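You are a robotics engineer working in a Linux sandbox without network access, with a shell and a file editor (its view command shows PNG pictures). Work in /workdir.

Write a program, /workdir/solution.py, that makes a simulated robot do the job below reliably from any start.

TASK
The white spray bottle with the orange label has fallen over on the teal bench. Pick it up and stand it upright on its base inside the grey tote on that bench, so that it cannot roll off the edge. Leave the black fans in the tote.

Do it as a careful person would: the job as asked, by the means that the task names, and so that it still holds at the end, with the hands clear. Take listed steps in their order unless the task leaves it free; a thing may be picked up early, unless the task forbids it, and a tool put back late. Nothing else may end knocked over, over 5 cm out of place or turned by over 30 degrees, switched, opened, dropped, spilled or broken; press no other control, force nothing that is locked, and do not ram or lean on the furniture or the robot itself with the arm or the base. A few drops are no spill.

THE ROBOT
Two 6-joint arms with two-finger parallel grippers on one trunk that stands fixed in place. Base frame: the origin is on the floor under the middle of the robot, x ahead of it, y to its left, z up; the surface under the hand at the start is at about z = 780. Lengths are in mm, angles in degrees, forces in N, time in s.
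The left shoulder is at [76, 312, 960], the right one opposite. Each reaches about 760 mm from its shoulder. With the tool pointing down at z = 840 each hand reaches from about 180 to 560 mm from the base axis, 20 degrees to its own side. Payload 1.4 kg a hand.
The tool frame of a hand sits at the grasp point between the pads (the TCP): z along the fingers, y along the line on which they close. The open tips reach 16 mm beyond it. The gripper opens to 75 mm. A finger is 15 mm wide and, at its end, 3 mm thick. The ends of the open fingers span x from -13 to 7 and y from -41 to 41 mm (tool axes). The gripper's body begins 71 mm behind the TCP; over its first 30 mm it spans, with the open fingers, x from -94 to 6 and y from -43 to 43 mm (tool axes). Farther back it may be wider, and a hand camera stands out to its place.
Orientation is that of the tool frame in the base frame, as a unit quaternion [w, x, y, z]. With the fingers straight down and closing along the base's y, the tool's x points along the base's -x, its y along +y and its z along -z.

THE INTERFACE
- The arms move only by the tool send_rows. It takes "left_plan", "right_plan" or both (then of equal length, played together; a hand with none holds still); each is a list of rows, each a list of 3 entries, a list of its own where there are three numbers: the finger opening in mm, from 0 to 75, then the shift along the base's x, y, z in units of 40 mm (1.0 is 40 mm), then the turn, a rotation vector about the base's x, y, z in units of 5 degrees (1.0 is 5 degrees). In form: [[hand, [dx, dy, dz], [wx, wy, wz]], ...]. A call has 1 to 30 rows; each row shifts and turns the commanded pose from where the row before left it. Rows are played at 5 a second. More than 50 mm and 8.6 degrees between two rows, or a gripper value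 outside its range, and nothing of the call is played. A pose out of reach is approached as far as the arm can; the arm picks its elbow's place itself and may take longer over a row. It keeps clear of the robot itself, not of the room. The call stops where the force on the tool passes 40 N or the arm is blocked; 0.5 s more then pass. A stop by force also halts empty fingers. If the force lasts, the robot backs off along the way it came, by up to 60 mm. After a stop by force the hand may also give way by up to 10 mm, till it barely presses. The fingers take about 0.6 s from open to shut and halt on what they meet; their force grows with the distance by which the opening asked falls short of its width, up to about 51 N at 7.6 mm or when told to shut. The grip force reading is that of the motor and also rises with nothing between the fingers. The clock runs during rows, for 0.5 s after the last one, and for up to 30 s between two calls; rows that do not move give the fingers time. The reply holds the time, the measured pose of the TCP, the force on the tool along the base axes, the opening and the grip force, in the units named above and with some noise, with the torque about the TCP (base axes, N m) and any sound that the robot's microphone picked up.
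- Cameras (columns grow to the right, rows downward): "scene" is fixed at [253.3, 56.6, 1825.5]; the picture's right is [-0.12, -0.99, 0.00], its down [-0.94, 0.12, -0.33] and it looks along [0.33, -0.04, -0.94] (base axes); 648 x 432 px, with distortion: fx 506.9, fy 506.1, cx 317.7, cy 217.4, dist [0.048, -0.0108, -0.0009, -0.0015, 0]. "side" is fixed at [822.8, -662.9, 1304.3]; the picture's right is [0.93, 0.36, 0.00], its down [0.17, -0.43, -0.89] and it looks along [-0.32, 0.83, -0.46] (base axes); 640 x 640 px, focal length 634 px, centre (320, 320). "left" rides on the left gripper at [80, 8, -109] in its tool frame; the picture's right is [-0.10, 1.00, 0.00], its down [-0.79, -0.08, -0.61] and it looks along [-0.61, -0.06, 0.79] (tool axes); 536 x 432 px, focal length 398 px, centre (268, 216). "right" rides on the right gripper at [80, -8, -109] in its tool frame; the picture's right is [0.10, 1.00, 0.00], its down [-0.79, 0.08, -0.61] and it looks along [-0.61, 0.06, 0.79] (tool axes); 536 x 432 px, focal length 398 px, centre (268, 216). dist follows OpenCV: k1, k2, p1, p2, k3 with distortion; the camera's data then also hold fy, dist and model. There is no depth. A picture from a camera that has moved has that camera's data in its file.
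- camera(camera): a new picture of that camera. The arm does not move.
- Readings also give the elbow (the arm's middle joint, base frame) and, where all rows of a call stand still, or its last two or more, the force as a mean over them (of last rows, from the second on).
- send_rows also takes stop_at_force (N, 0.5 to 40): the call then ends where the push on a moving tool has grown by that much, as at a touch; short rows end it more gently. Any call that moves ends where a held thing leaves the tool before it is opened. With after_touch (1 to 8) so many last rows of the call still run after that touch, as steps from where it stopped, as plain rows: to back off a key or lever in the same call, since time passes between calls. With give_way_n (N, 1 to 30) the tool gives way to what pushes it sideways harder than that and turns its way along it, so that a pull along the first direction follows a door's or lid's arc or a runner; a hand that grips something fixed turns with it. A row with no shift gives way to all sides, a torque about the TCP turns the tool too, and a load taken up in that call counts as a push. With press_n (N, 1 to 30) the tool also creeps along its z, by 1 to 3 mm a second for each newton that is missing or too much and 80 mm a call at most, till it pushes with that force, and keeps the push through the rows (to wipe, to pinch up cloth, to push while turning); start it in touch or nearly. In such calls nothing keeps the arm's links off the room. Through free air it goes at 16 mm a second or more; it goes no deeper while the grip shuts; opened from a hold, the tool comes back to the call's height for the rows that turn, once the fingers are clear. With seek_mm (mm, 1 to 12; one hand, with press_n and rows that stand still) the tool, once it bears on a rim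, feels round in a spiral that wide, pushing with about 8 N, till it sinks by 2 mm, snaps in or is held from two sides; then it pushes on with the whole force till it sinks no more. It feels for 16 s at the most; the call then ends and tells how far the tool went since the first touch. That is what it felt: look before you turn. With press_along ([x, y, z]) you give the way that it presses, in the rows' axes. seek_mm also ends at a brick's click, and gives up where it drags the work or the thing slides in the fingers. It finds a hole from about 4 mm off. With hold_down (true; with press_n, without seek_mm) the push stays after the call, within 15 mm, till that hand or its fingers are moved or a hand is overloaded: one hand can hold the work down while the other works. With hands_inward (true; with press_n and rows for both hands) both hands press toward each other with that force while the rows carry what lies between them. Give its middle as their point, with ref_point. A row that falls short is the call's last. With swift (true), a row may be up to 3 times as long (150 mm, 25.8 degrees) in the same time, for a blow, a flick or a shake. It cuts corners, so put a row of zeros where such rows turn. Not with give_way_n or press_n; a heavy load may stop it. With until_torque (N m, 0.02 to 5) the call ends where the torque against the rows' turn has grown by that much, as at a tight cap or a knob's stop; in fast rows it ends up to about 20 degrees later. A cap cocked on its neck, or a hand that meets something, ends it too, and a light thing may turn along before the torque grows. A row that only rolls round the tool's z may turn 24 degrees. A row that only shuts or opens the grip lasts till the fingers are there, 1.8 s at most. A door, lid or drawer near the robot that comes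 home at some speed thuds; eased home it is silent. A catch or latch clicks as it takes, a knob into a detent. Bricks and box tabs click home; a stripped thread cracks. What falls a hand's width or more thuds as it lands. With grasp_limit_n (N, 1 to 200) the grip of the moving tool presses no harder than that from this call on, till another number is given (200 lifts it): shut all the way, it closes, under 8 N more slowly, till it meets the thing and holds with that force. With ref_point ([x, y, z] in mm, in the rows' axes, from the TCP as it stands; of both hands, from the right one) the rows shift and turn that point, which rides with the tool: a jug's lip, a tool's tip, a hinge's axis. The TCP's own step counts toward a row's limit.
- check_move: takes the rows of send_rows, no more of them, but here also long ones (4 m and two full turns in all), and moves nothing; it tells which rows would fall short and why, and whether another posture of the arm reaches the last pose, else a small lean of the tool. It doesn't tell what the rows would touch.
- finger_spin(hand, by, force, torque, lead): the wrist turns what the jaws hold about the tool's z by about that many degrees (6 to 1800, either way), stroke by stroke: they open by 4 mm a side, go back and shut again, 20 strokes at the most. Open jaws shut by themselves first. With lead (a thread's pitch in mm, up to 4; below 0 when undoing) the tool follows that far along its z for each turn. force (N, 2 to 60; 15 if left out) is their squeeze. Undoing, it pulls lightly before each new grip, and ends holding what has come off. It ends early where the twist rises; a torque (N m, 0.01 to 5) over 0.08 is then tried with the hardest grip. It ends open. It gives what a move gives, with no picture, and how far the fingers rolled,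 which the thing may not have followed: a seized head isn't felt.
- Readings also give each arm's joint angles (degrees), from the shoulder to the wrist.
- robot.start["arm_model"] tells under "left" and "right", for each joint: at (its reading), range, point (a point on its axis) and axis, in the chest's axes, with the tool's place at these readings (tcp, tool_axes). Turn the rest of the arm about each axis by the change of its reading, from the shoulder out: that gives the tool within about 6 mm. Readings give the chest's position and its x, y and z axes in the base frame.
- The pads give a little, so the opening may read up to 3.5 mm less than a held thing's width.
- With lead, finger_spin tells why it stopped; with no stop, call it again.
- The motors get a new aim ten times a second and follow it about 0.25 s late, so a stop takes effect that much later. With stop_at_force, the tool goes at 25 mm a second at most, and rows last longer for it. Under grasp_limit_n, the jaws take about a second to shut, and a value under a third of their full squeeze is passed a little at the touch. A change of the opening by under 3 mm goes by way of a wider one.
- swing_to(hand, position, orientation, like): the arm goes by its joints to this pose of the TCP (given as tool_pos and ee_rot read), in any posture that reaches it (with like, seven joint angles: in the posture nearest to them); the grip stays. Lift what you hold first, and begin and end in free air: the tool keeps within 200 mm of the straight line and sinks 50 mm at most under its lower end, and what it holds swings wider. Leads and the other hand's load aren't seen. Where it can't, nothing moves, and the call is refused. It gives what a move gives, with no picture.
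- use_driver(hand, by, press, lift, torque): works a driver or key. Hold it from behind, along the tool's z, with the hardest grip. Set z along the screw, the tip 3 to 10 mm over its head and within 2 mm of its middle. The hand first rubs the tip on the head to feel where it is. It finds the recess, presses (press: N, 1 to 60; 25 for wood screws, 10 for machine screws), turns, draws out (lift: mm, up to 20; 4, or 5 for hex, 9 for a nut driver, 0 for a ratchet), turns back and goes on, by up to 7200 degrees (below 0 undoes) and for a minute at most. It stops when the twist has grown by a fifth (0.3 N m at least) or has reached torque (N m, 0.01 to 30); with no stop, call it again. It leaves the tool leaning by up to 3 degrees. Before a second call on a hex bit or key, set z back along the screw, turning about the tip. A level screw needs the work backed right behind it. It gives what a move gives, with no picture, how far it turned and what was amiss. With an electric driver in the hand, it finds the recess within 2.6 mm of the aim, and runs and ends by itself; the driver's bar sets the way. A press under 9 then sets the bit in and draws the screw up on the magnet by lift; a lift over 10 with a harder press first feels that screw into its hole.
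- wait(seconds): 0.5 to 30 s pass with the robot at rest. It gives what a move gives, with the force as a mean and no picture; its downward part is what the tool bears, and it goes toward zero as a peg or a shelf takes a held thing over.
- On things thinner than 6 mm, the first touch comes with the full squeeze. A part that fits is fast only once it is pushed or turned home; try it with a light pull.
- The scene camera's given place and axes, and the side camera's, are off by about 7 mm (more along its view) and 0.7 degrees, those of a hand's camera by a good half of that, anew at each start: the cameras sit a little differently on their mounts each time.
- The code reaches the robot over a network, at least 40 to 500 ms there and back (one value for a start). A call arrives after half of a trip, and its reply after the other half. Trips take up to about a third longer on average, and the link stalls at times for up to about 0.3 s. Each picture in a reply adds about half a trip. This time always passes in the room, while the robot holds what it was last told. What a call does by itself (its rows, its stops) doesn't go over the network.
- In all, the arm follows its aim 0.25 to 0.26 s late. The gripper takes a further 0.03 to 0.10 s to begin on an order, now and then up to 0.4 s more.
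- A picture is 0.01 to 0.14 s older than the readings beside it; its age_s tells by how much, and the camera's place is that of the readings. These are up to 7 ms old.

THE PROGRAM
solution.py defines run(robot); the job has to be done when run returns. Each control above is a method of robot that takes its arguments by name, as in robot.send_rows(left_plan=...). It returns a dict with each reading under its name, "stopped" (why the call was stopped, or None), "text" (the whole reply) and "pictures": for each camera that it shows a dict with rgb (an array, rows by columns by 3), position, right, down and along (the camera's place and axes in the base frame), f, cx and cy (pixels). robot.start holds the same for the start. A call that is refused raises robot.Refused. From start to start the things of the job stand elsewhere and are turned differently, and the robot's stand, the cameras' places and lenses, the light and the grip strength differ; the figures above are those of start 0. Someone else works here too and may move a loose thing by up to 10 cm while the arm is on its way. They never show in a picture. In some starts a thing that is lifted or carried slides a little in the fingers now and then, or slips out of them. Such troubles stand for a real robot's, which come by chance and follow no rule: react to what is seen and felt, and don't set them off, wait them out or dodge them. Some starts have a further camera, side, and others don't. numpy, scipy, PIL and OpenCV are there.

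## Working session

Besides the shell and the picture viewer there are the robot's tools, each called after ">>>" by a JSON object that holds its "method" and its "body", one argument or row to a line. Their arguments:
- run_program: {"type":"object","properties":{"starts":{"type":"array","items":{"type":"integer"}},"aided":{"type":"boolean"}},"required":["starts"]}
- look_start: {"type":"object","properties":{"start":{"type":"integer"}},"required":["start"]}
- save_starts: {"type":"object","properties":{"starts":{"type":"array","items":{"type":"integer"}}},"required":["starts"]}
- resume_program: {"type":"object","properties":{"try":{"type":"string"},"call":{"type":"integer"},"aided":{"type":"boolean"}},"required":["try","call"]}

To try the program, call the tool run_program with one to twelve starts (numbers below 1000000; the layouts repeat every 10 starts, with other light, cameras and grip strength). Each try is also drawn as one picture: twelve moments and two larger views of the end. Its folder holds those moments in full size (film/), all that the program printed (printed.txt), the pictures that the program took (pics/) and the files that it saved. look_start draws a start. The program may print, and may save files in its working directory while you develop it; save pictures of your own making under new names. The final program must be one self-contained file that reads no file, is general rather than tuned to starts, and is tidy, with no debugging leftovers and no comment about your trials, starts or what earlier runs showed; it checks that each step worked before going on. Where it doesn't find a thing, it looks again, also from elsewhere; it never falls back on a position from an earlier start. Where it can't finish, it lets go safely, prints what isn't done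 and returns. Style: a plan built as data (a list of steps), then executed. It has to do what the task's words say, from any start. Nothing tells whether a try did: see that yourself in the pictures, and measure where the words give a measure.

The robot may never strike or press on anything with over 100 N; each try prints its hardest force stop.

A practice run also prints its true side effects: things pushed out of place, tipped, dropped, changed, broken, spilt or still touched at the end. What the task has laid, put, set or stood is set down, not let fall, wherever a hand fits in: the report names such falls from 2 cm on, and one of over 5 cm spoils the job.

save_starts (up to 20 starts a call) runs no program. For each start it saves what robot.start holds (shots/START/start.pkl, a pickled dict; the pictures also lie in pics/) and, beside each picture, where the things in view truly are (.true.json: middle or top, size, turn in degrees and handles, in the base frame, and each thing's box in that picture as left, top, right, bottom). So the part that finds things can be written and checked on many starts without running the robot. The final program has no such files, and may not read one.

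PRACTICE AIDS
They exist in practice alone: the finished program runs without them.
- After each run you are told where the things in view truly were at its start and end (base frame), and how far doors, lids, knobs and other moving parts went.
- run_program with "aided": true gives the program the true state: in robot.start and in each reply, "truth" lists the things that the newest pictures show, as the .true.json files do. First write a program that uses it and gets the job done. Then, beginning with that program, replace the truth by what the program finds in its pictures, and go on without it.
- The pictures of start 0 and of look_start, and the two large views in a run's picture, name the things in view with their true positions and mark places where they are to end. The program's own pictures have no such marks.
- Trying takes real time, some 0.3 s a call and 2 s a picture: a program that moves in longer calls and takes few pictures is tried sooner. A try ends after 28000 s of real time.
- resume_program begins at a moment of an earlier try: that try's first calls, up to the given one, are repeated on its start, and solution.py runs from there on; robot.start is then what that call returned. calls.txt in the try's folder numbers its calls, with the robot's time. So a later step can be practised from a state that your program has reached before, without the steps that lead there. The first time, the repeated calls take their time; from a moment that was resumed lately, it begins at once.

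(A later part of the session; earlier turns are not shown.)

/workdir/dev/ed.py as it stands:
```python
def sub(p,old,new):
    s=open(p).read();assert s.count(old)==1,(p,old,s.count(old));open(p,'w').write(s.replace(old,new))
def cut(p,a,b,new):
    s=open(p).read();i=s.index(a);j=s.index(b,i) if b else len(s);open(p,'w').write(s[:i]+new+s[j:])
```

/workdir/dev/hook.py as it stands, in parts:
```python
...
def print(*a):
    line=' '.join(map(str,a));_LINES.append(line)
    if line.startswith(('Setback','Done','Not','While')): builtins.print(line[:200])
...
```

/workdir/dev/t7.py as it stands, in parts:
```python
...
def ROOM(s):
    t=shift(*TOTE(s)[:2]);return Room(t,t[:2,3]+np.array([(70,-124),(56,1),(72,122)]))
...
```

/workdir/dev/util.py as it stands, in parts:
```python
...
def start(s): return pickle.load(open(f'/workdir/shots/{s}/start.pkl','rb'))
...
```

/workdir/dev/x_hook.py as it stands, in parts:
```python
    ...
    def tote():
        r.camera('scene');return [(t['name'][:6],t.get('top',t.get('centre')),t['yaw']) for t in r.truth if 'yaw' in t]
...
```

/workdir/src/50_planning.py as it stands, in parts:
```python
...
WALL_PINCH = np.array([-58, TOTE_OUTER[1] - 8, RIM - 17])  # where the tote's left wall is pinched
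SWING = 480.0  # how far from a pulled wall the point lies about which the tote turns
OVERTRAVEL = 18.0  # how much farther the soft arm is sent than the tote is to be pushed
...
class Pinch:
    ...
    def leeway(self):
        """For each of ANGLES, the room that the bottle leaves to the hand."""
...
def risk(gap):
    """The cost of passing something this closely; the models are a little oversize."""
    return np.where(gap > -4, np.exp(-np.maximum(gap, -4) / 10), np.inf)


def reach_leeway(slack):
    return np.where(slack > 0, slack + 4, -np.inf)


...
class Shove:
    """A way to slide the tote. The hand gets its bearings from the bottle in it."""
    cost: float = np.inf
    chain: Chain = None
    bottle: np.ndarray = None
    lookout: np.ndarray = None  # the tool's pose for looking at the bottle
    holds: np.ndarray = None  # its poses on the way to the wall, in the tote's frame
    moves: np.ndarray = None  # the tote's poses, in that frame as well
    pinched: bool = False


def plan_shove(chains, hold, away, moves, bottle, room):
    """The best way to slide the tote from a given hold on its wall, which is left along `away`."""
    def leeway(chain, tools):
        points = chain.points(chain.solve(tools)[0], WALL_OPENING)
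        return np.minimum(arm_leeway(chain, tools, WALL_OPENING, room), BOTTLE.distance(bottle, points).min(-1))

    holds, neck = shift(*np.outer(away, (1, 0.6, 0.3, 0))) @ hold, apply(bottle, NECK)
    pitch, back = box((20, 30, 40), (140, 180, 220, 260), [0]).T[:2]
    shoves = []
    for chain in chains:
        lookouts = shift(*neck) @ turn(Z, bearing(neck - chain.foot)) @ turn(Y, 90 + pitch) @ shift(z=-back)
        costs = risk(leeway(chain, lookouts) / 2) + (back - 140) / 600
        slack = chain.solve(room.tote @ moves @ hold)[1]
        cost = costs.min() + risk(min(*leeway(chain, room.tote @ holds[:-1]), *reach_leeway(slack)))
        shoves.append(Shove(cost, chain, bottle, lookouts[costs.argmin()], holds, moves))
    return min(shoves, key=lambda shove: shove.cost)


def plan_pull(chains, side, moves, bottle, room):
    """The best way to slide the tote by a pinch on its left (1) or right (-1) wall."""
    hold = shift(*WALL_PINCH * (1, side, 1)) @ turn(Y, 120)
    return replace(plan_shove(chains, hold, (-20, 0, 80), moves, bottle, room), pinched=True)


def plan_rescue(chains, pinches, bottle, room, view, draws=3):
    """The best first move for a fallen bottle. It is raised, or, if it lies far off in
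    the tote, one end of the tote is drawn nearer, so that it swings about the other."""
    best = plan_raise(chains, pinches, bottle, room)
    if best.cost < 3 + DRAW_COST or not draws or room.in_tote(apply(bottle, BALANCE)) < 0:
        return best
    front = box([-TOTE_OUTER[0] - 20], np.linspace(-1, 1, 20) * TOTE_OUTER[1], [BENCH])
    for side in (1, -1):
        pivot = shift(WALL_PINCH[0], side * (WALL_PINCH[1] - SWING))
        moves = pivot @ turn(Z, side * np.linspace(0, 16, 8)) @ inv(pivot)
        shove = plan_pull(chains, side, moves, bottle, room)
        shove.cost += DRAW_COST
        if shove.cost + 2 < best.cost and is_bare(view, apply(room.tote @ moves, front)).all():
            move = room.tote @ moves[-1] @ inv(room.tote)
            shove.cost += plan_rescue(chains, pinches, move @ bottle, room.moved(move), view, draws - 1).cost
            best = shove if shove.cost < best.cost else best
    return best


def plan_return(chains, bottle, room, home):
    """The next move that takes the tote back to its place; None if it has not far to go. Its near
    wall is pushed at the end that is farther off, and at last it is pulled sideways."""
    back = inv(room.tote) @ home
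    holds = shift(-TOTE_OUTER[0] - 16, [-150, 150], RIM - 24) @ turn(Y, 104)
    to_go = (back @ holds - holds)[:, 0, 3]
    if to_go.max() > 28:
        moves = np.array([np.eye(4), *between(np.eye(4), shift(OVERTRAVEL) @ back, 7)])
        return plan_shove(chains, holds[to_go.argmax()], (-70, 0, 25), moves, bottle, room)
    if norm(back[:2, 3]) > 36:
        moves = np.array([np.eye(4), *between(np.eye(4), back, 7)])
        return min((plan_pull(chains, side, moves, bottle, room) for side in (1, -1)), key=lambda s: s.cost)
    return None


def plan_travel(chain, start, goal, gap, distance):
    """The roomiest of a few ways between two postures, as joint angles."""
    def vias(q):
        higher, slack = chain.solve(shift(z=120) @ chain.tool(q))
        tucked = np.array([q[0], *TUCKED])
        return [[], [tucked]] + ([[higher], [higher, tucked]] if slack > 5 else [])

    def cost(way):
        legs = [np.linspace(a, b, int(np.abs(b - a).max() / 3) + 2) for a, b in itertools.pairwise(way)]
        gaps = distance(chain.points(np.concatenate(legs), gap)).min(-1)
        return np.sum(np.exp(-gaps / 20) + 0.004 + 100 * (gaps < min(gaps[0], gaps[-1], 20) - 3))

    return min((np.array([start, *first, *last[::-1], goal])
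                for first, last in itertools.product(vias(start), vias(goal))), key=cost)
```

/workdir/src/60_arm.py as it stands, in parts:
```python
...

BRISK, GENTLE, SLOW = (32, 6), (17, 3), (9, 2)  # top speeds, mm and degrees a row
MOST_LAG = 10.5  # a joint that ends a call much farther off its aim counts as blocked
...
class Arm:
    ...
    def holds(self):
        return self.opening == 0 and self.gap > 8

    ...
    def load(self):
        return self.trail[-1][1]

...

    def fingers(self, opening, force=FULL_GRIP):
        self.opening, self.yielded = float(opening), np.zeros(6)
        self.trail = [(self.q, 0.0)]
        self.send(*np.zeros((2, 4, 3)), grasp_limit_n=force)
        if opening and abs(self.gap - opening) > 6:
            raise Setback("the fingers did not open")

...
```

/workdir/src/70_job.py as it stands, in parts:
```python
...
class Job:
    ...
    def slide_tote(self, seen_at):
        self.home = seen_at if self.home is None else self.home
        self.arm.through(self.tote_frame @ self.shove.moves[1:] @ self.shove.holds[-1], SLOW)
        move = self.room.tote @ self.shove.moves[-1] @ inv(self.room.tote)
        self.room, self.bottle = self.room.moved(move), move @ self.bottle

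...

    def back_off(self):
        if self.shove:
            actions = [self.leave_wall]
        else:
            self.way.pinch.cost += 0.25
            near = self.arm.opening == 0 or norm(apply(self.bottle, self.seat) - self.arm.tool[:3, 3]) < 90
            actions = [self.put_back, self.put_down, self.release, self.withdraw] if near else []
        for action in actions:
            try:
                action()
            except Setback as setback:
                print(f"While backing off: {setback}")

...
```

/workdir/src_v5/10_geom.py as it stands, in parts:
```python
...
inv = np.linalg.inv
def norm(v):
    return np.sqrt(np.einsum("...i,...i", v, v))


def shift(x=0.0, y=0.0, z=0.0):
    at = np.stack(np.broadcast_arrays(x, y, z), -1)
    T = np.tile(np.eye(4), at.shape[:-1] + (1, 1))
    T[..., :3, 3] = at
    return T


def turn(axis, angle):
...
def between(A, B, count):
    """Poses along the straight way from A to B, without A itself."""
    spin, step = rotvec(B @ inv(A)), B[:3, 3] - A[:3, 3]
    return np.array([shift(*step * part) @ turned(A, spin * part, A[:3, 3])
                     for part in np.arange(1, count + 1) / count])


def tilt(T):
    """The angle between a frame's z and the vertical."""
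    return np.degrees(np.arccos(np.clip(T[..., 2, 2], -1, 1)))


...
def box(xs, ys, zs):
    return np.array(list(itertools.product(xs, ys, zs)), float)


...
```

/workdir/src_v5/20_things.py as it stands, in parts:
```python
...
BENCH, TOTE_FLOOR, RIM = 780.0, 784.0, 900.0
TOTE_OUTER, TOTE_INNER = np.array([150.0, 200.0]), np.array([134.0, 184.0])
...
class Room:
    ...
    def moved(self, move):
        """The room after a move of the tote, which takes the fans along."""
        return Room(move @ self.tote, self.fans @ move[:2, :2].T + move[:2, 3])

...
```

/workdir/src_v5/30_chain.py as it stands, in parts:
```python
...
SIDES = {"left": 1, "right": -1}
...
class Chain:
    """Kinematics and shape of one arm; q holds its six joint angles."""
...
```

```bash
cd /workdir; for s in 147 197 207; do echo == $s; grep -B3 "^Setback" runs/039_start$s/dev.txt | grep "move l" | cut -c1-150; grep "look True\|shove" runs/039_start$s/dev.txt | cut -c1-90 | tail -6; done; python3 - <<'E'
import pickle,numpy as np
np.set_printoptions(suppress=True,precision=1,linewidth=200)
for run in ['038_start137','039_start147','039_start197','039_start207','039_start167']:
    C=pickle.load(open(f'/workdir/runs/{run}/calls.pkl','rb'))
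    for i,(k,r,q) in enumerate(C):
        if r['stopped'] or (run[-3:]=='167' and r['left_wrist_force'][0]<-12 and r['t']>190):
            p=C[i-1][1];S=np.cumsum([x[1] for x in k['left_plan']],0)*40
            print(run,'before',p['left_tool_pos'],p['left_wrist_force'],'after',r['left_tool_pos'],r['left_wrist_force'],r['left_joint angles'],len(S),S[:,0].round())
            if r['stopped']: print('   ',r['text'][:330].replace('\n',' | '))
E
sed -n '/Step: leave the wall/,$p' runs/039_start87/dev.txt | grep "look True\|shove\|way\|Setback" | cut -c1-200
```

```text
== 147
     move l t=196.8 n=3 w=0.0 at [432. 159. 873.] err [2.6 2.3 0.9] [-0.7 -0.6  0.7] dq [-0.5  0.3 -0.1 -0.7  0.1  0.5] gap 58.0
     move l t=199.8 n=7 w=0.0 at [476. 179. 871.] err [-82.8 -17.9  -1. ] [ 1.4  0.2 10.6] dq [12.8 -7.7 13.5 -2.2 22.9  6.1] gap 58.0
     move l t=244.4 n=3 w=0.0 at [460. 173. 871.] err [ 0.3  2.5 -0.5] [-0.3 -0.2  0.4] dq [-0.3  0.2  0.2 -0.6  0.   0.2] gap 58.0
     move l t=248.0 n=7 w=0.0 at [524. 188. 871.] err [-34.1  -1.6  -0.8] [0.9 0.6 3.8] dq [ 3.8 -3.9  6.6 -1.3  7.5  1.5] gap 58.0
   shove 0.21 pinched False hold [-166.  150.  876.] move [ 90.2 -34.1] -15.2 0s
   look True scene tote (array([656.,  87.]), 10.8, [[713.0, 94.0], [746.0, -28.0], [717.0
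   shove 0.20 pinched False hold [-166.  150.  876.] move [ 68.9 -28.8] -10.9 0s
   look True scene tote (array([690.,  91.]), 5.4, [[748.0, 93.0], [766.0, -32.0], [761.0,
   shove 0.19 pinched False hold [-166.  150.  876.] move [ 36.8 -24.3] -5.6 0s
   look True scene tote (array([711.,  89.]), 2.9, [[772.0, 88.0], [782.0, -37.0], [784.0,
== 197
     move l t=202.2 n=3 w=0.0 at [433. 153. 872.] err [-0.9 -0.5  0.5] [-0.1 -0.4  0.2] dq [ 0.3  0.1  0.1 -0.5  0.5  0.1] gap 57.7
     move l t=208.7 n=7 w=0.0 at [537. 194. 869.] err [-25.4  -5.9  -2.7] [0.6 0.4 3. ] dq [ 3.5 -2.3  4.8 -1.5  6.4  1.3] gap 57.7
   look True scene tote (array([702.,  49.]), 0.6, [[754.0, 51.0], [767.0, -74.0], [774.0,
   shove 4.01 pinched True hold [-58. 192. 883.] move [-81.6   4.8] 16.0 17s
   look True scene tote (array([624.,  56.]), 15.5, [[680.0, 70.0], [729.0, -50.0], [673.0
   look True scene tote (array([624.,  56.]), 15.5, [[680.0, 67.0], [667.0, 194.0], [725.0
   shove 0.21 pinched False hold [-166.  150.  876.] move [ 91.8 -27.5] -14.9 0s
   look True scene tote (array([689.,  65.]), 4.0, [[748.0, 65.0], [760.0, 192.0], [769.0,
== 207
     move l t=201.7 n=3 w=0.0 at [435. 166. 869.] err [2.2 1.5 1.4] [-0.7 -0.6  0.7] dq [-0.4  0.2 -0.1 -0.6  0.2  0.5] gap 57.8
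     move l t=204.8 n=7 w=0.0 at [479. 185. 864.] err [-84.2 -12.4  -3.3] [ 1.5  0.4 10.7] dq [11.9 -7.5 14.6 -3.4 22.   5.8] gap 57.8
     move l t=250.1 n=3 w=0.0 at [462. 193. 865.] err [-2.   0.9 -2.3] [-0.1 -0.2 -0.2] dq [-0.   0.5  0.7 -1.5 -0.2 -0.1] gap 57.8
     move l t=254.1 n=7 w=0.0 at [535. 209. 864.] err [-26.9   5.7  -3.6] [1.3 1.  4.4] dq [ 2.3 -2.8  5.4 -1.   6.7  0.9] gap 57.8
   look True scene tote (array([624.,  77.]), 16.5, [[680.0, 89.0], [724.0, -26.0], [667.0
   look True scene tote (array([624.,  76.]), 16.6, [[680.0, 89.0], [723.0, -24.0], [667.0
   shove 0.22 pinched False hold [-166.  150.  876.] move [ 87.4 -45.1] -15.9 0s
   look True scene tote (array([648.,  81.]), 12.1, [[705.0, 90.0], [740.0, -29.0], [698.0
   shove 0.20 pinched False hold [-166.  150.  876.] move [ 65.8 -39.9] -11.4 0s
   look True scene tote (array([690.,  84.]), 4.9, [[745.0, 85.0], [765.0, -40.0], [758.0,
038_start137 before [488.9, 182.8, 866.6] [-12.8, -1.1, 4.2] after [531.5, 198.3, 865.6] [-0.6, 0.5, 1.1] [19.9, 28.5, 0.0, 134.7, -55.9, 114.4, 5.0] 15 [ 1.  3.  7. 11. 16. 22. 29. 36. 43. 49. 55. 60. 64. 66. 67.]
    t: 222.9 | left_tool_pos: [531.5, 198.3, 865.6] | left_ee_rot: [0.602, -0.022, 0.797, 0.041] | left_wrist_force: [-0.6, 0.5, 1.1] | left_ft_torque: [-0.01, 0.02, -0.02] | left_finger_gap: 58.1 | left_grasp_force: 0.2 | left_joint angles: [19.9, 28.5, 0.0, 134.7, -55.9, 114.4, 5.0] | left_elbow: [196.2, 250.1, 1190.0] | right_tool_pos: [305.8, -47
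039_start147 before [428.4, 167.4, 869.9] [-2.7, 1.3, 1.5] after [472.3, 186.8, 866.5] [-1.2, 0.3, 0.7] [29.4, 23.3, 0.0, 143.9, -57.3, 131.1, 10.0] 14 [ 2.  5.  9. 14. 20. 27. 34. 41. 48. 54. 59. 63. 65. 66.]
    t: 199.8 | left_tool_pos: [472.3, 186.8, 866.5] | left_ee_rot: [0.603, -0.07, 0.79, 0.09] | left_wrist_force: [-1.2, 0.3, 0.7] | left_ft_torque: [0.02, 0.01, 0.08] | left_finger_gap: 58.0 | left_grasp_force: 0.0 | left_joint angles: [29.4, 23.3, 0.0, 143.9, -57.3, 131.1, 10.0] | left_elbow: [168.4, 240.0, 1200.2] | right_tool_pos: [305.7, -472.9,
039_start147 before [455.6, 183.8, 867.4] [-2.0, 0.7, -1.6] after [520.0, 198.3, 865.3] [-0.8, -1.2, 0.7] [21.6, 27.3, 0.0, 136.5, -55.6, 118.2, 6.3] 20 [ 1.  3.  6. 10. 15. 22. 29. 35. 42. 49. 56. 64. 71. 78. 84. 89. 93. 96. 98. 98.]
    t: 248.0 | left_tool_pos: [520.0, 198.3, 865.3] | left_ee_rot: [0.6, -0.037, 0.797, 0.055] | left_wrist_force: [-0.8, -1.2, 0.7] | left_ft_torque: [-0.02, 0.02, 0.01] | left_finger_gap: 58.0 | left_grasp_force: 0.0 | left_joint angles: [21.6, 27.3, 0.0, 136.5, -55.6, 118.2, 6.3] | left_elbow: [189.9, 247.2, 1195.1] | right_tool_pos: [305.7, -472.
039_start197 before [486.0, 184.6, 865.0] [-14.7, 1.0, 4.5] after [533.7, 199.7, 863.2] [-0.4, 0.2, 0.0] [19.6, 29.1, 0.0, 134.2, -56.0, 114.1, 4.9] 15 [ 1.  4.  8. 12. 18. 23. 30. 37. 44. 51. 57. 62. 66. 68. 70.]
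    t: 208.7 | left_tool_pos: [533.7, 199.7, 863.2] | left_ee_rot: [0.602, -0.022, 0.797, 0.042] | left_wrist_force: [-0.4, 0.2, 0.0] | left_ft_torque: [0.0, -0.06, 0.04] | left_finger_gap: 57.7 | left_grasp_force: 0.0 | left_joint angles: [19.6, 29.1, 0.0, 134.2, -56.0, 114.1, 4.9] | left_elbow: [201.1, 246.7, 1189.5] | right_tool_pos: [307.4, -474.
039_start207 before [430.3, 175.0, 864.3] [-2.0, -0.4, 2.0] after [474.6, 193.4, 857.8] [-0.9, -0.5, 1.0] [28.1, 25.0, 0.0, 143.7, -58.0, 130.1, 9.4] 14 [ 3.  5.  9. 14. 20. 27. 34. 41. 48. 54. 59. 63. 66. 66.]
    t: 204.8 | left_tool_pos: [474.6, 193.4, 857.8] | left_ee_rot: [0.597, -0.067, 0.794, 0.095] | left_wrist_force: [-0.9, -0.5, 1.0] | left_ft_torque: [0.03, 0.01, 0.04] | left_finger_gap: 57.8 | left_grasp_force: 0.1 | left_joint angles: [28.1, 25.0, 0.0, 143.7, -58.0, 130.1, 9.4] | left_elbow: [178.5, 236.8, 1197.4] | right_tool_pos: [307.8, -473
039_start207 before [457.3, 198.4, 858.1] [-3.7, 0.7, 4.6] after [531.0, 213.6, 855.6] [-0.1, 0.1, 0.1] [18.0, 29.5, 0.0, 135.2, -56.1, 113.6, 4.0] 21 [  0.   2.   4.   8.  13.  18.  24.  31.  38.  46.  53.  61.  68.  75.  81.  87.  91.  95.  98. 100. 100.]
    t: 254.1 | left_tool_pos: [531.0, 213.6, 855.6] | left_ee_rot: [0.593, -0.021, 0.803, 0.054] | left_wrist_force: [-0.1, 0.1, 0.1] | left_ft_torque: [0.0, 0.0, -0.02] | left_finger_gap: 57.8 | left_grasp_force: 0.0 | left_joint angles: [18.0, 29.5, 0.0, 135.2, -56.1, 113.6, 4.0] | left_elbow: [204.9, 254.8, 1188.8] | right_tool_pos: [307.7, -473.6
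039_start167 before [436.4, 155.5, 868.7] [-2.9, 0.7, 2.2] after [491.8, 182.9, 864.5] [-13.3, -0.2, 7.0] [27.6, 25.8, 0.0, 140.1, -56.7, 127.4, 8.4] 15 [ 1.  3.  7. 12. 18. 24. 31. 37. 44. 50. 55. 60. 63. 65. 66.]
039_start167 before [491.8, 182.9, 864.5] [-13.3, -0.2, 7.0] after [562.4, 206.2, 864.3] [-14.3, -0.6, 4.3] [16.1, 31.9, 0.0, 128.4, -53.5, 108.1, 3.7] 15 [ 1.  3.  7. 12. 16. 23. 30. 37. 44. 50. 56. 61. 65. 67. 68.]
039_start167 before [562.4, 206.2, 864.3] [-14.3, -0.6, 4.3] after [562.4, 206.2, 864.3] [-14.4, -0.8, 5.0] [16.1, 31.9, 0.0, 128.4, -53.5, 108.1, 3.6] 4 [0. 0. 0. 0.]
   look True scene tote (array([641.,  63.]), 15.5, [[698.0, 75.0], [744.0, -46.0], [686.0, 196.0]]) bottle [539. 162. 808.] up [48. 17. 26.] yaw -72 | mid err [12.  9.  2.] 44s
   way 2.81 left seat [  0.   0. 198.] az 90 ang 65.0->92.5 end [526. 157. 784.] up [-0. -0. 57.] yaw -74 top 808 lean 4 1s
Setback: the move was stopped in row 16 (left hand): the held thing left the tool; the commanded pose is now the measured one
   look True scene tote (array([641.,  63.]), 15.5, [[698.0, 75.0], [744.0, -46.0], [686.0, 196.0]]) bottle [498. 160. 809.] up [50. 16. 23.] yaw -72 | mid err [13.  9.  2.] 38s
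   way 4.50 left seat [  0.   0. 198.] az 90 ang 67.5->92.5 end [516. 166. 784.] up [ 0.  0. 57.] yaw -72 top 809 lean 4 25s
Setback: the move was stopped in row 13 (left hand): the held thing left the tool; the commanded pose is now the measured one
   look True scene tote (array([640.,  63.]), 15.2, [[702.0, 79.0], [742.0, -44.0], [685.0, 199.0]]) bottle [484. 128. 809.] up [56. 14.  3.] yaw -76 | mid err [14. 10. -1.] 14s
   shove 6.51 pinched True hold [-58. 192. 883.] move [-81.6   4.8] 16.0 11s
   look True scene tote (array([564.,  59.]), 32.5, [[618.0, 88.0], [699.0, -16.0], [566.0, 209.0]]) bottle [395.  74. 809.] up [49. 30.  2.] yaw -59 | mid err [12. 11. -1.] 14s
   way 5.85 left seat [  0.   0. 198.] az 90 ang 60.0->92.5 end [426. 111. 784.] up [-0. -0. 57.] yaw -92 top 809 lean 6 6s
Step: take the hand away
   look True scene tote (array([564.,  59.]), 32.6, [[621.0, 84.0], [565.0, 204.0], [699.0, -16.0]]) bottle [415. 109. 784.] up [-0. -0. 57.] yaw -92 | err head [ 9. 10. -0.] base [ 9. 12. -0.] rot [ 
Setback: no arm has a clear way for the next move
   look True scene tote (array([564.,  59.]), 32.6, [[621.0, 84.0], [565.0, 204.0], [699.0, -16.0]]) bottle [415. 109. 784.] up [-0. -0. 57.] yaw -92 | err head [ 9. 10. -0.] base [ 9. 12. -0.] rot [ 
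Setback: no arm has a clear way for the next move
   look True scene tote (array([564.,  59.]), 32.6, [[621.0, 84.0], [565.0, 204.0], [699.0, -16.0]]) bottle [415. 110. 784.] up [-0. -0. 57.] yaw -92 | err head [ 9. 10. -0.] base [ 9. 12. -0.] rot [ 
Setback: no arm has a clear way for the next move
```

```bash
cd /workdir; python3 - <<'E'
exec(open('dev/ed.py').read())
p='src/50_planning.py'
cut(p,"    back = inv(room.tote) @ home\n","def plan_travel",'''    back = inv(room.tote) @ home
    ends = shift(-TOTE_OUTER[0] - 16, [-150, 150], RIM - 24)
    to_go = (back @ ends - ends)[:, 0, 3]
    shoves = []
    if to_go.max() > 28:
        end = ends[to_go.argmax()]
        moves = between(np.eye(4), shift(OVERTRAVEL, -end[1, 3] / 10) @ back, 7)
        for pitch in (14, 35, 55):
            hold = end @ turn(Y, 90 + pitch)
            shoves.append(plan_shove(chains, hold, -75 * hold[:3, 2], moves, bottle, room))
            shoves[-1].cost += pitch / 100
    elif norm(back[:2, 3]) > 36:
        shoves = [plan_pull(chains, side, between(np.eye(4), back, 7), bottle, room) for side in (1, -1)]
    return min(shoves, key=lambda shove: shove.cost, default=None)


''')
sub(p,"np.linspace(0, 16, 8)) @ inv(pivot)","np.linspace(2, 16, 8)) @ inv(pivot)")
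sub(p,"    moves: np.ndarray = None  # the tote's poses, in that frame as well","    moves: np.ndarray = None  # the poses that the tote then goes through, in that frame as well")
sub(p,"box((20, 30, 40), (140, 180, 220, 260), [0])","box((20, 30, 40, 55), (140, 180, 220, 260), [0])")
sub(p,"costs = risk(leeway(chain, lookouts) / 2) + (back - 140) / 600","costs = risk(leeway(chain, lookouts) / 2) + (back - 140) / 600 + 0.3 * (pitch > 40)")
sub(p,"*leeway(chain, room.tote @ holds[:-1]), *reach_leeway(slack)","*leeway(chain, room.tote @ holds[:-1]), *reach_leeway(slack)")
sub('src/70_job.py',"self.shove.moves[1:] @ self.shove.holds[-1], SLOW)","self.shove.moves @ self.shove.holds[-1], CREEP)")
sub('src/60_arm.py',"BRISK, GENTLE, SLOW = (32, 6), (17, 3), (9, 2)","BRISK, GENTLE, SLOW, CREEP = (32, 6), (17, 3), (9, 2), (5, 1)")
E
grep -n -A8 "^def between" src/10_geom.py
cat > dev/t18.py <<'E'
from t7 import *
st=start(7);chains=[Chain(h,st) for h in SIDES]
for lay in (7,2):
 for seq in ['L','R','LL','LR','RR','RL','LLL','RRR']:
  room=ROOM(lay);home=room.tote
  for c in seq:
    side=1 if c=='L' else -1
    pivot = shift(WALL_PINCH[0], side * (WALL_PINCH[1] - SWING));m=room.tote@pivot@turn(Z,side*16)@inv(pivot)@inv(room.tote);room=room.moved(m)
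  out=[]
  for by in (125,-20,-125):
    B=room.tote@shift(-95,by,TOTE_FLOOR)@turn(Z,-90)
    s=plan_return(chains,B,room,home)
    out.append('None' if s is None else f"{s.cost:.2f} {s.chain.hand[0]} p{tilt(s.holds[-1])-90:.0f} look{tilt(s.lookout)-90:.0f}")
  print(lay,seq,room.tote[:2,3].round(),out)
room=ROOM(7);home=room.tote
for dy in (40,-40):
    r=room.moved(shift(0,dy));B=r.tote@shift(-95,125,TOTE_FLOOR)@turn(Z,-90);s=plan_return(chains,B,r,home);print(dy,s.cost,s.chain.hand,s.holds[-1][:3,3])
E
cd dev; python3 t18.py
```

```text
61:def between(A, B, count):
62-    """Poses along the straight way from A to B, without A itself."""
63-    spin, step = rotvec(B @ inv(A)), B[:3, 3] - A[:3, 3]
64-    return np.array([shift(*step * part) @ turned(A, spin * part, A[:3, 3])
65-                     for part in np.arange(1, count + 1) / count])
66-
67-
68-def tilt(T):
69-    """The angle between a frame's z and the vertical."""
7 L [626.  55.] ['0.34 l p14 look40', '0.33 l p14 look30', '0.32 l p14 look20']
7 R [626.  45.] ['0.31 r p14 look20', '0.31 r p14 look30', '0.31 l p14 look30']
7 LL [547.  37.] ['0.94 l p55 look30', '0.93 l p55 look30', '0.91 l p55 look20']
7 LR [549.  28.] ['0.79 r p35 look30', '0.82 r p35 look30', '0.82 l p35 look30']
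7 RR [547.  63.] ['0.88 r p55 look20', '0.89 r p55 look30', '0.92 r p55 look40']
7 RL [549.  72.] ['0.79 r p35 look30', '0.81 r p35 look30', '0.81 l p35 look30']
7 LLL [475.  -2.] ['inf l p14 look30', 'inf l p14 look30', 'inf l p14 look20']
7 RRR [475. 102.] ['inf l p14 look40', 'inf l p14 look40', 'inf l p14 look40']
2 L [663.  55.] ['0.33 l p14 look30', '0.33 l p14 look30', '0.31 l p14 look20']
2 R [663.  45.] ['0.30 r p14 look20', '0.30 r p14 look30', '0.30 l p14 look30']
2 LL [584.  37.] ['0.85 l p35 look30', '0.84 l p35 look20', '0.83 l p35 look20']
2 LR [586.  28.] ['0.34 r p14 look30', '0.33 l p14 look30', '0.33 l p14 look30']
2 RR [584.  63.] ['0.86 r p55 look20', '0.87 r p55 look30', '0.90 r p55 look40']
2 RL [586.  72.] ['0.31 r p14 look30', '0.32 r p14 look30', '0.33 l p14 look30']
2 LLL [512.  -2.] ['inf l p14 look30', 'inf l p14 look30', 'inf l p14 look20']
2 RRR [512. 102.] ['inf l p14 look40', 'inf l p14 look40', 'inf l p14 look40']
40 0.1561066434435464 right [ -58. -192.  883.]
-40 0.13901688596990375 right [ -58. -192.  883.]
```

```bash
cd /workdir; python3 - <<'E'
exec(open('dev/ed.py').read())
sub('src/50_planning.py',"view, draws=3)","view, draws=2)")
sub('src/60_arm.py','''    def fingers(self, opening''','''    def pause(self):
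        self.readings = self.robot.wait(seconds=1)

    def fingers(self, opening''')
sub('src/70_job.py','''    def back_off(self):
        if self.shove:''','''    def back_off(self):
        self.arm.pause()  # fingers that have lost the bottle need a moment to show it
        if self.shove:''')
import glob,re,numpy as np
for f in sorted(glob.glob('runs/0[23]*/dev.txt')):
    L=[l for l in open(f) if 'look ' in l and ' tote ' in l and 'bottle [' in l][:2]
    if len(L)<2: continue
    P=[np.array(re.search(r'bottle \[(.*?)\]',l)[1].split(),float) for l in L]
    if np.linalg.norm(P[0]-P[1])>12: print(f,P)
E
dev/build.sh dev; grep -l "NO SIDE" runs/*/printed.txt; grep -h "^Setback" runs/0[23]*/dev.txt | sed 's/row [0-9]*//' | cut -c1-90 | sort | uniq -c | sort -rn
```

```text
1793 solution.py
     20 Setback: the move was stopped in  (left hand): the held thing left the tool; the commanded
     20 Setback: no arm has a clear way for the next move
     10 Setback: the move was stopped in  (left hand): the force on the tool passed its limit at 4
      4 Setback: the move was stopped in  (left hand): the arm was blocked; the commanded pose is 
      2 Setback: the fingers shut on 42 mm, not on their seat
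      1 Setback: the pads do not get to their seat
      1 Setback: the move was stopped in  (right hand): the held thing left the tool; the commande
      1 Setback: the move was stopped in  (right hand): the arm was blocked; the commanded pose is
      1 Setback: the hand's camera does not show the bottle where it should be
      1 Setback: the fingers shut on 44 mm, not on their seat
      1 Setback: the fingers shut on 41 mm, not on their seat
      1 Setback: FORCED DROP 0.40
      1 Setback: FORCED DROP 0.33
```

>>> {"method": "run_program", "body": {
  "starts": [87,217,227,237,247,257,267,277],
  "aided": true
}}

```text
start 87: the program ran to its end; ended at 225 s after 62 calls; force stops 0; side effects: none; picture: runs/040_start87/film.png
truly, at the start (base frame, mm): spray bottle middle [754.0, 185.0, 868.0], turned -85.0 degrees; grey fan tote 3 top [708.0, 50.0, 784.0], turned 0.0 degrees; spare fan middle [765.0, 51.0, 793.0], turned 46.0 degrees
truly, at the end (base frame, mm): spray bottle middle [607.0, 198.0, 919.0], turned -87.0 degrees; grey fan tote 3 top [721.0, 65.0, 784.0], turned 2.0 degrees; spare fan middle [784.0, 61.0, 793.0], turned 46.0 degrees; spray bottle trigger middle [605.0, 235.0, 1009.0], turned to -0.0 degrees (shut 0.0, open 20.0)
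truly, parts that move: spray bottle trigger turns from 0 (shut) to 20 (open) degrees: -0 at the start, -0 to -0 on the way, -0 at the end
Done: the bottle stands upright in the tote.

start 217: the program ran to its end; ended at 230 s after 62 calls; force stops 0; side effects: none; picture: runs/040_start217/film.png
truly, at the start (base frame, mm): spray bottle middle [754.0, 185.0, 868.0], turned -85.0 degrees; grey fan tote 3 top [708.0, 50.0, 784.0], turned 0.0 degrees; spare fan middle [765.0, 51.0, 793.0], turned 46.0 degrees
truly, at the end (base frame, mm): spray bottle middle [601.0, 191.0, 919.0], turned -83.0 degrees; grey fan tote 3 top [700.0, 77.0, 784.0], turned 5.0 degrees; spare fan middle [761.0, 76.0, 793.0], turned 49.0 degrees; spray bottle trigger middle [597.0, 227.0, 1009.0], turned to -0.0 degrees (shut 0.0, open 20.0)
truly, parts that move: spray bottle trigger turns from 0 (shut) to 20 (open) degrees: -0 at the start, -0 to -0 on the way, -0 at the end
Done: the bottle stands upright in the tote.

start 227: the program ran to its end; ended at 230 s after 67 calls; force stops 0; side effects: none; picture: runs/040_start227/film.png
truly, at the start (base frame, mm): spray bottle middle [754.0, 185.0, 868.0], turned -85.0 degrees; grey fan tote 3 top [708.0, 50.0, 784.0], turned 0.0 degrees; spare fan middle [765.0, 51.0, 793.0], turned 46.0 degrees
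truly, at the end (base frame, mm): spray bottle middle [615.0, 184.0, 919.0], turned -82.0 degrees; grey fan tote 3 top [725.0, 62.0, 784.0], turned 1.0 degrees; spare fan middle [787.0, 58.0, 793.0], turned 45.0 degrees; spray bottle trigger middle [610.0, 220.0, 1009.0], turned to -0.0 degrees (shut 0.0, open 20.0)
truly, parts that move: spray bottle trigger turns from 0 (shut) to 20 (open) degrees: -0 at the start, -0 to -0 on the way, -0 at the end
Done: the bottle stands upright in the tote.

start 237: the program ran to its end; ended at 280 s after 75 calls; force stops 1, the hardest at 40 N; side effects: none; picture: runs/040_start237/film.png
truly, at the start (base frame, mm): spray bottle middle [754.0, 185.0, 868.0], turned -85.0 degrees; grey fan tote 3 top [708.0, 50.0, 784.0], turned 0.0 degrees; spare fan middle [765.0, 51.0, 793.0], turned 46.0 degrees
truly, at the end (base frame, mm): spray bottle middle [594.0, 182.0, 919.0], turned -86.0 degrees; grey fan tote 3 top [711.0, 67.0, 784.0], turned 4.0 degrees; spare fan middle [777.0, 64.0, 793.0], turned 47.0 degrees; spray bottle trigger middle [592.0, 218.0, 1009.0], turned to -0.0 degrees (shut 0.0, open 20.0)
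truly, parts that move: spray bottle trigger turns from 0 (shut) to 20 (open) degrees: -0 at the start, -0 to -0 on the way, -0 at the end
Setback: the move was stopped in row 14 (left hand): the force on the tool passed its limit at 40 N (the readings are from after the stop); the commanded pose is now the measured one
Done: the bottle stands upright in the tote.

start 247: the program ran to its end; ended at 221 s after 64 calls; force stops 0; side effects: none; picture: runs/040_start247/film.png
truly, at the start (base frame, mm): spray bottle middle [754.0, 185.0, 868.0], turned -85.0 degrees; grey fan tote 3 top [708.0, 50.0, 784.0], turned 0.0 degrees; spare fan middle [765.0, 51.0, 793.0], turned 46.0 degrees
truly, at the end (base frame, mm): spray bottle middle [612.0, 183.0, 919.0], turned -87.0 degrees; grey fan tote 3 top [724.0, 62.0, 784.0], turned 1.0 degrees; spare fan middle [788.0, 58.0, 793.0], turned 45.0 degrees; spray bottle trigger middle [610.0, 220.0, 1009.0], turned to -0.0 degrees (shut 0.0, open 20.0)
truly, parts that move: spray bottle trigger turns from 0 (shut) to 20 (open) degrees: -0 at the start, -0 to -0 on the way, -0 at the end
Done: the bottle stands upright in the tote.

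start 257: the program ran to its end; ended at 245 s after 65 calls; force stops 0; side effects: none; picture: runs/040_start257/film.png
truly, at the start (base frame, mm): spray bottle middle [754.0, 185.0, 868.0], turned -85.0 degrees; grey fan tote 3 top [708.0, 50.0, 784.0], turned 0.0 degrees; spare fan middle [765.0, 51.0, 793.0], turned 46.0 degrees
truly, at the end (base frame, mm): spray bottle middle [628.0, 179.0, 919.0], turned -78.0 degrees; grey fan tote 3 top [719.0, 60.0, 784.0], turned 2.0 degrees; spare fan middle [781.0, 57.0, 793.0], turned 46.0 degrees; spray bottle trigger middle [621.0, 215.0, 1009.0], turned to -0.0 degrees (shut 0.0, open 20.0)
truly, parts that move: spray bottle trigger turns from 0 (shut) to 20 (open) degrees: -0 at the start, -0 to -0 on the way, -0 at the end
Done: the bottle stands upright in the tote.

start 267: the program ran to its end; ended at 271 s after 77 calls; force stops 1, the hardest at 40 N; side effects: none; picture: runs/040_start267/film.png
truly, at the start (base frame, mm): spray bottle middle [754.0, 185.0, 868.0], turned -85.0 degrees; grey fan tote 3 top [708.0, 50.0, 784.0], turned 0.0 degrees; spare fan middle [765.0, 51.0, 793.0], turned 46.0 degrees
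truly, at the end (base frame, mm): spray bottle middle [616.0, 176.0, 919.0], turned -79.0 degrees; grey fan tote 3 top [712.0, 59.0, 784.0], turned 2.0 degrees; spare fan middle [775.0, 57.0, 793.0], turned 46.0 degrees; spray bottle trigger middle [608.0, 212.0, 1009.0], turned to -0.0 degrees (shut 0.0, open 20.0)
truly, parts that move: spray bottle trigger turns from 0 (shut) to 20 (open) degrees: -0 at the start, -0 to -0 on the way, -0 at the end
Setback: the move was stopped in row 8 (left hand): the force on the tool passed its limit at 40 N (the readings are from after the stop); the commanded pose is now the measured one
Done: the bottle stands upright in the tote.

start 277: the program ran to its end; ended at 225 s after 62 calls; force stops 0; side effects: none; picture: runs/040_start277/film.png
truly, at the start (base frame, mm): spray bottle middle [754.0, 185.0, 868.0], turned -85.0 degrees; grey fan tote 3 top [708.0, 50.0, 784.0], turned 0.0 degrees; spare fan middle [765.0, 51.0, 793.0], turned 46.0 degrees
truly, at the end (base frame, mm): spray bottle middle [616.0, 186.0, 919.0], turned -80.0 degrees; grey fan tote 3 top [713.0, 70.0, 784.0], turned 3.0 degrees; spare fan middle [777.0, 68.0, 793.0], turned 47.0 degrees; spray bottle trigger middle [610.0, 222.0, 1009.0], turned to -0.0 degrees (shut 0.0, open 20.0)
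truly, parts that move: spray bottle trigger turns from 0 (shut) to 20 (open) degrees: -0 at the start, -0 to -0 on the way, -0 at the end
Done: the bottle stands upright in the tote.
```

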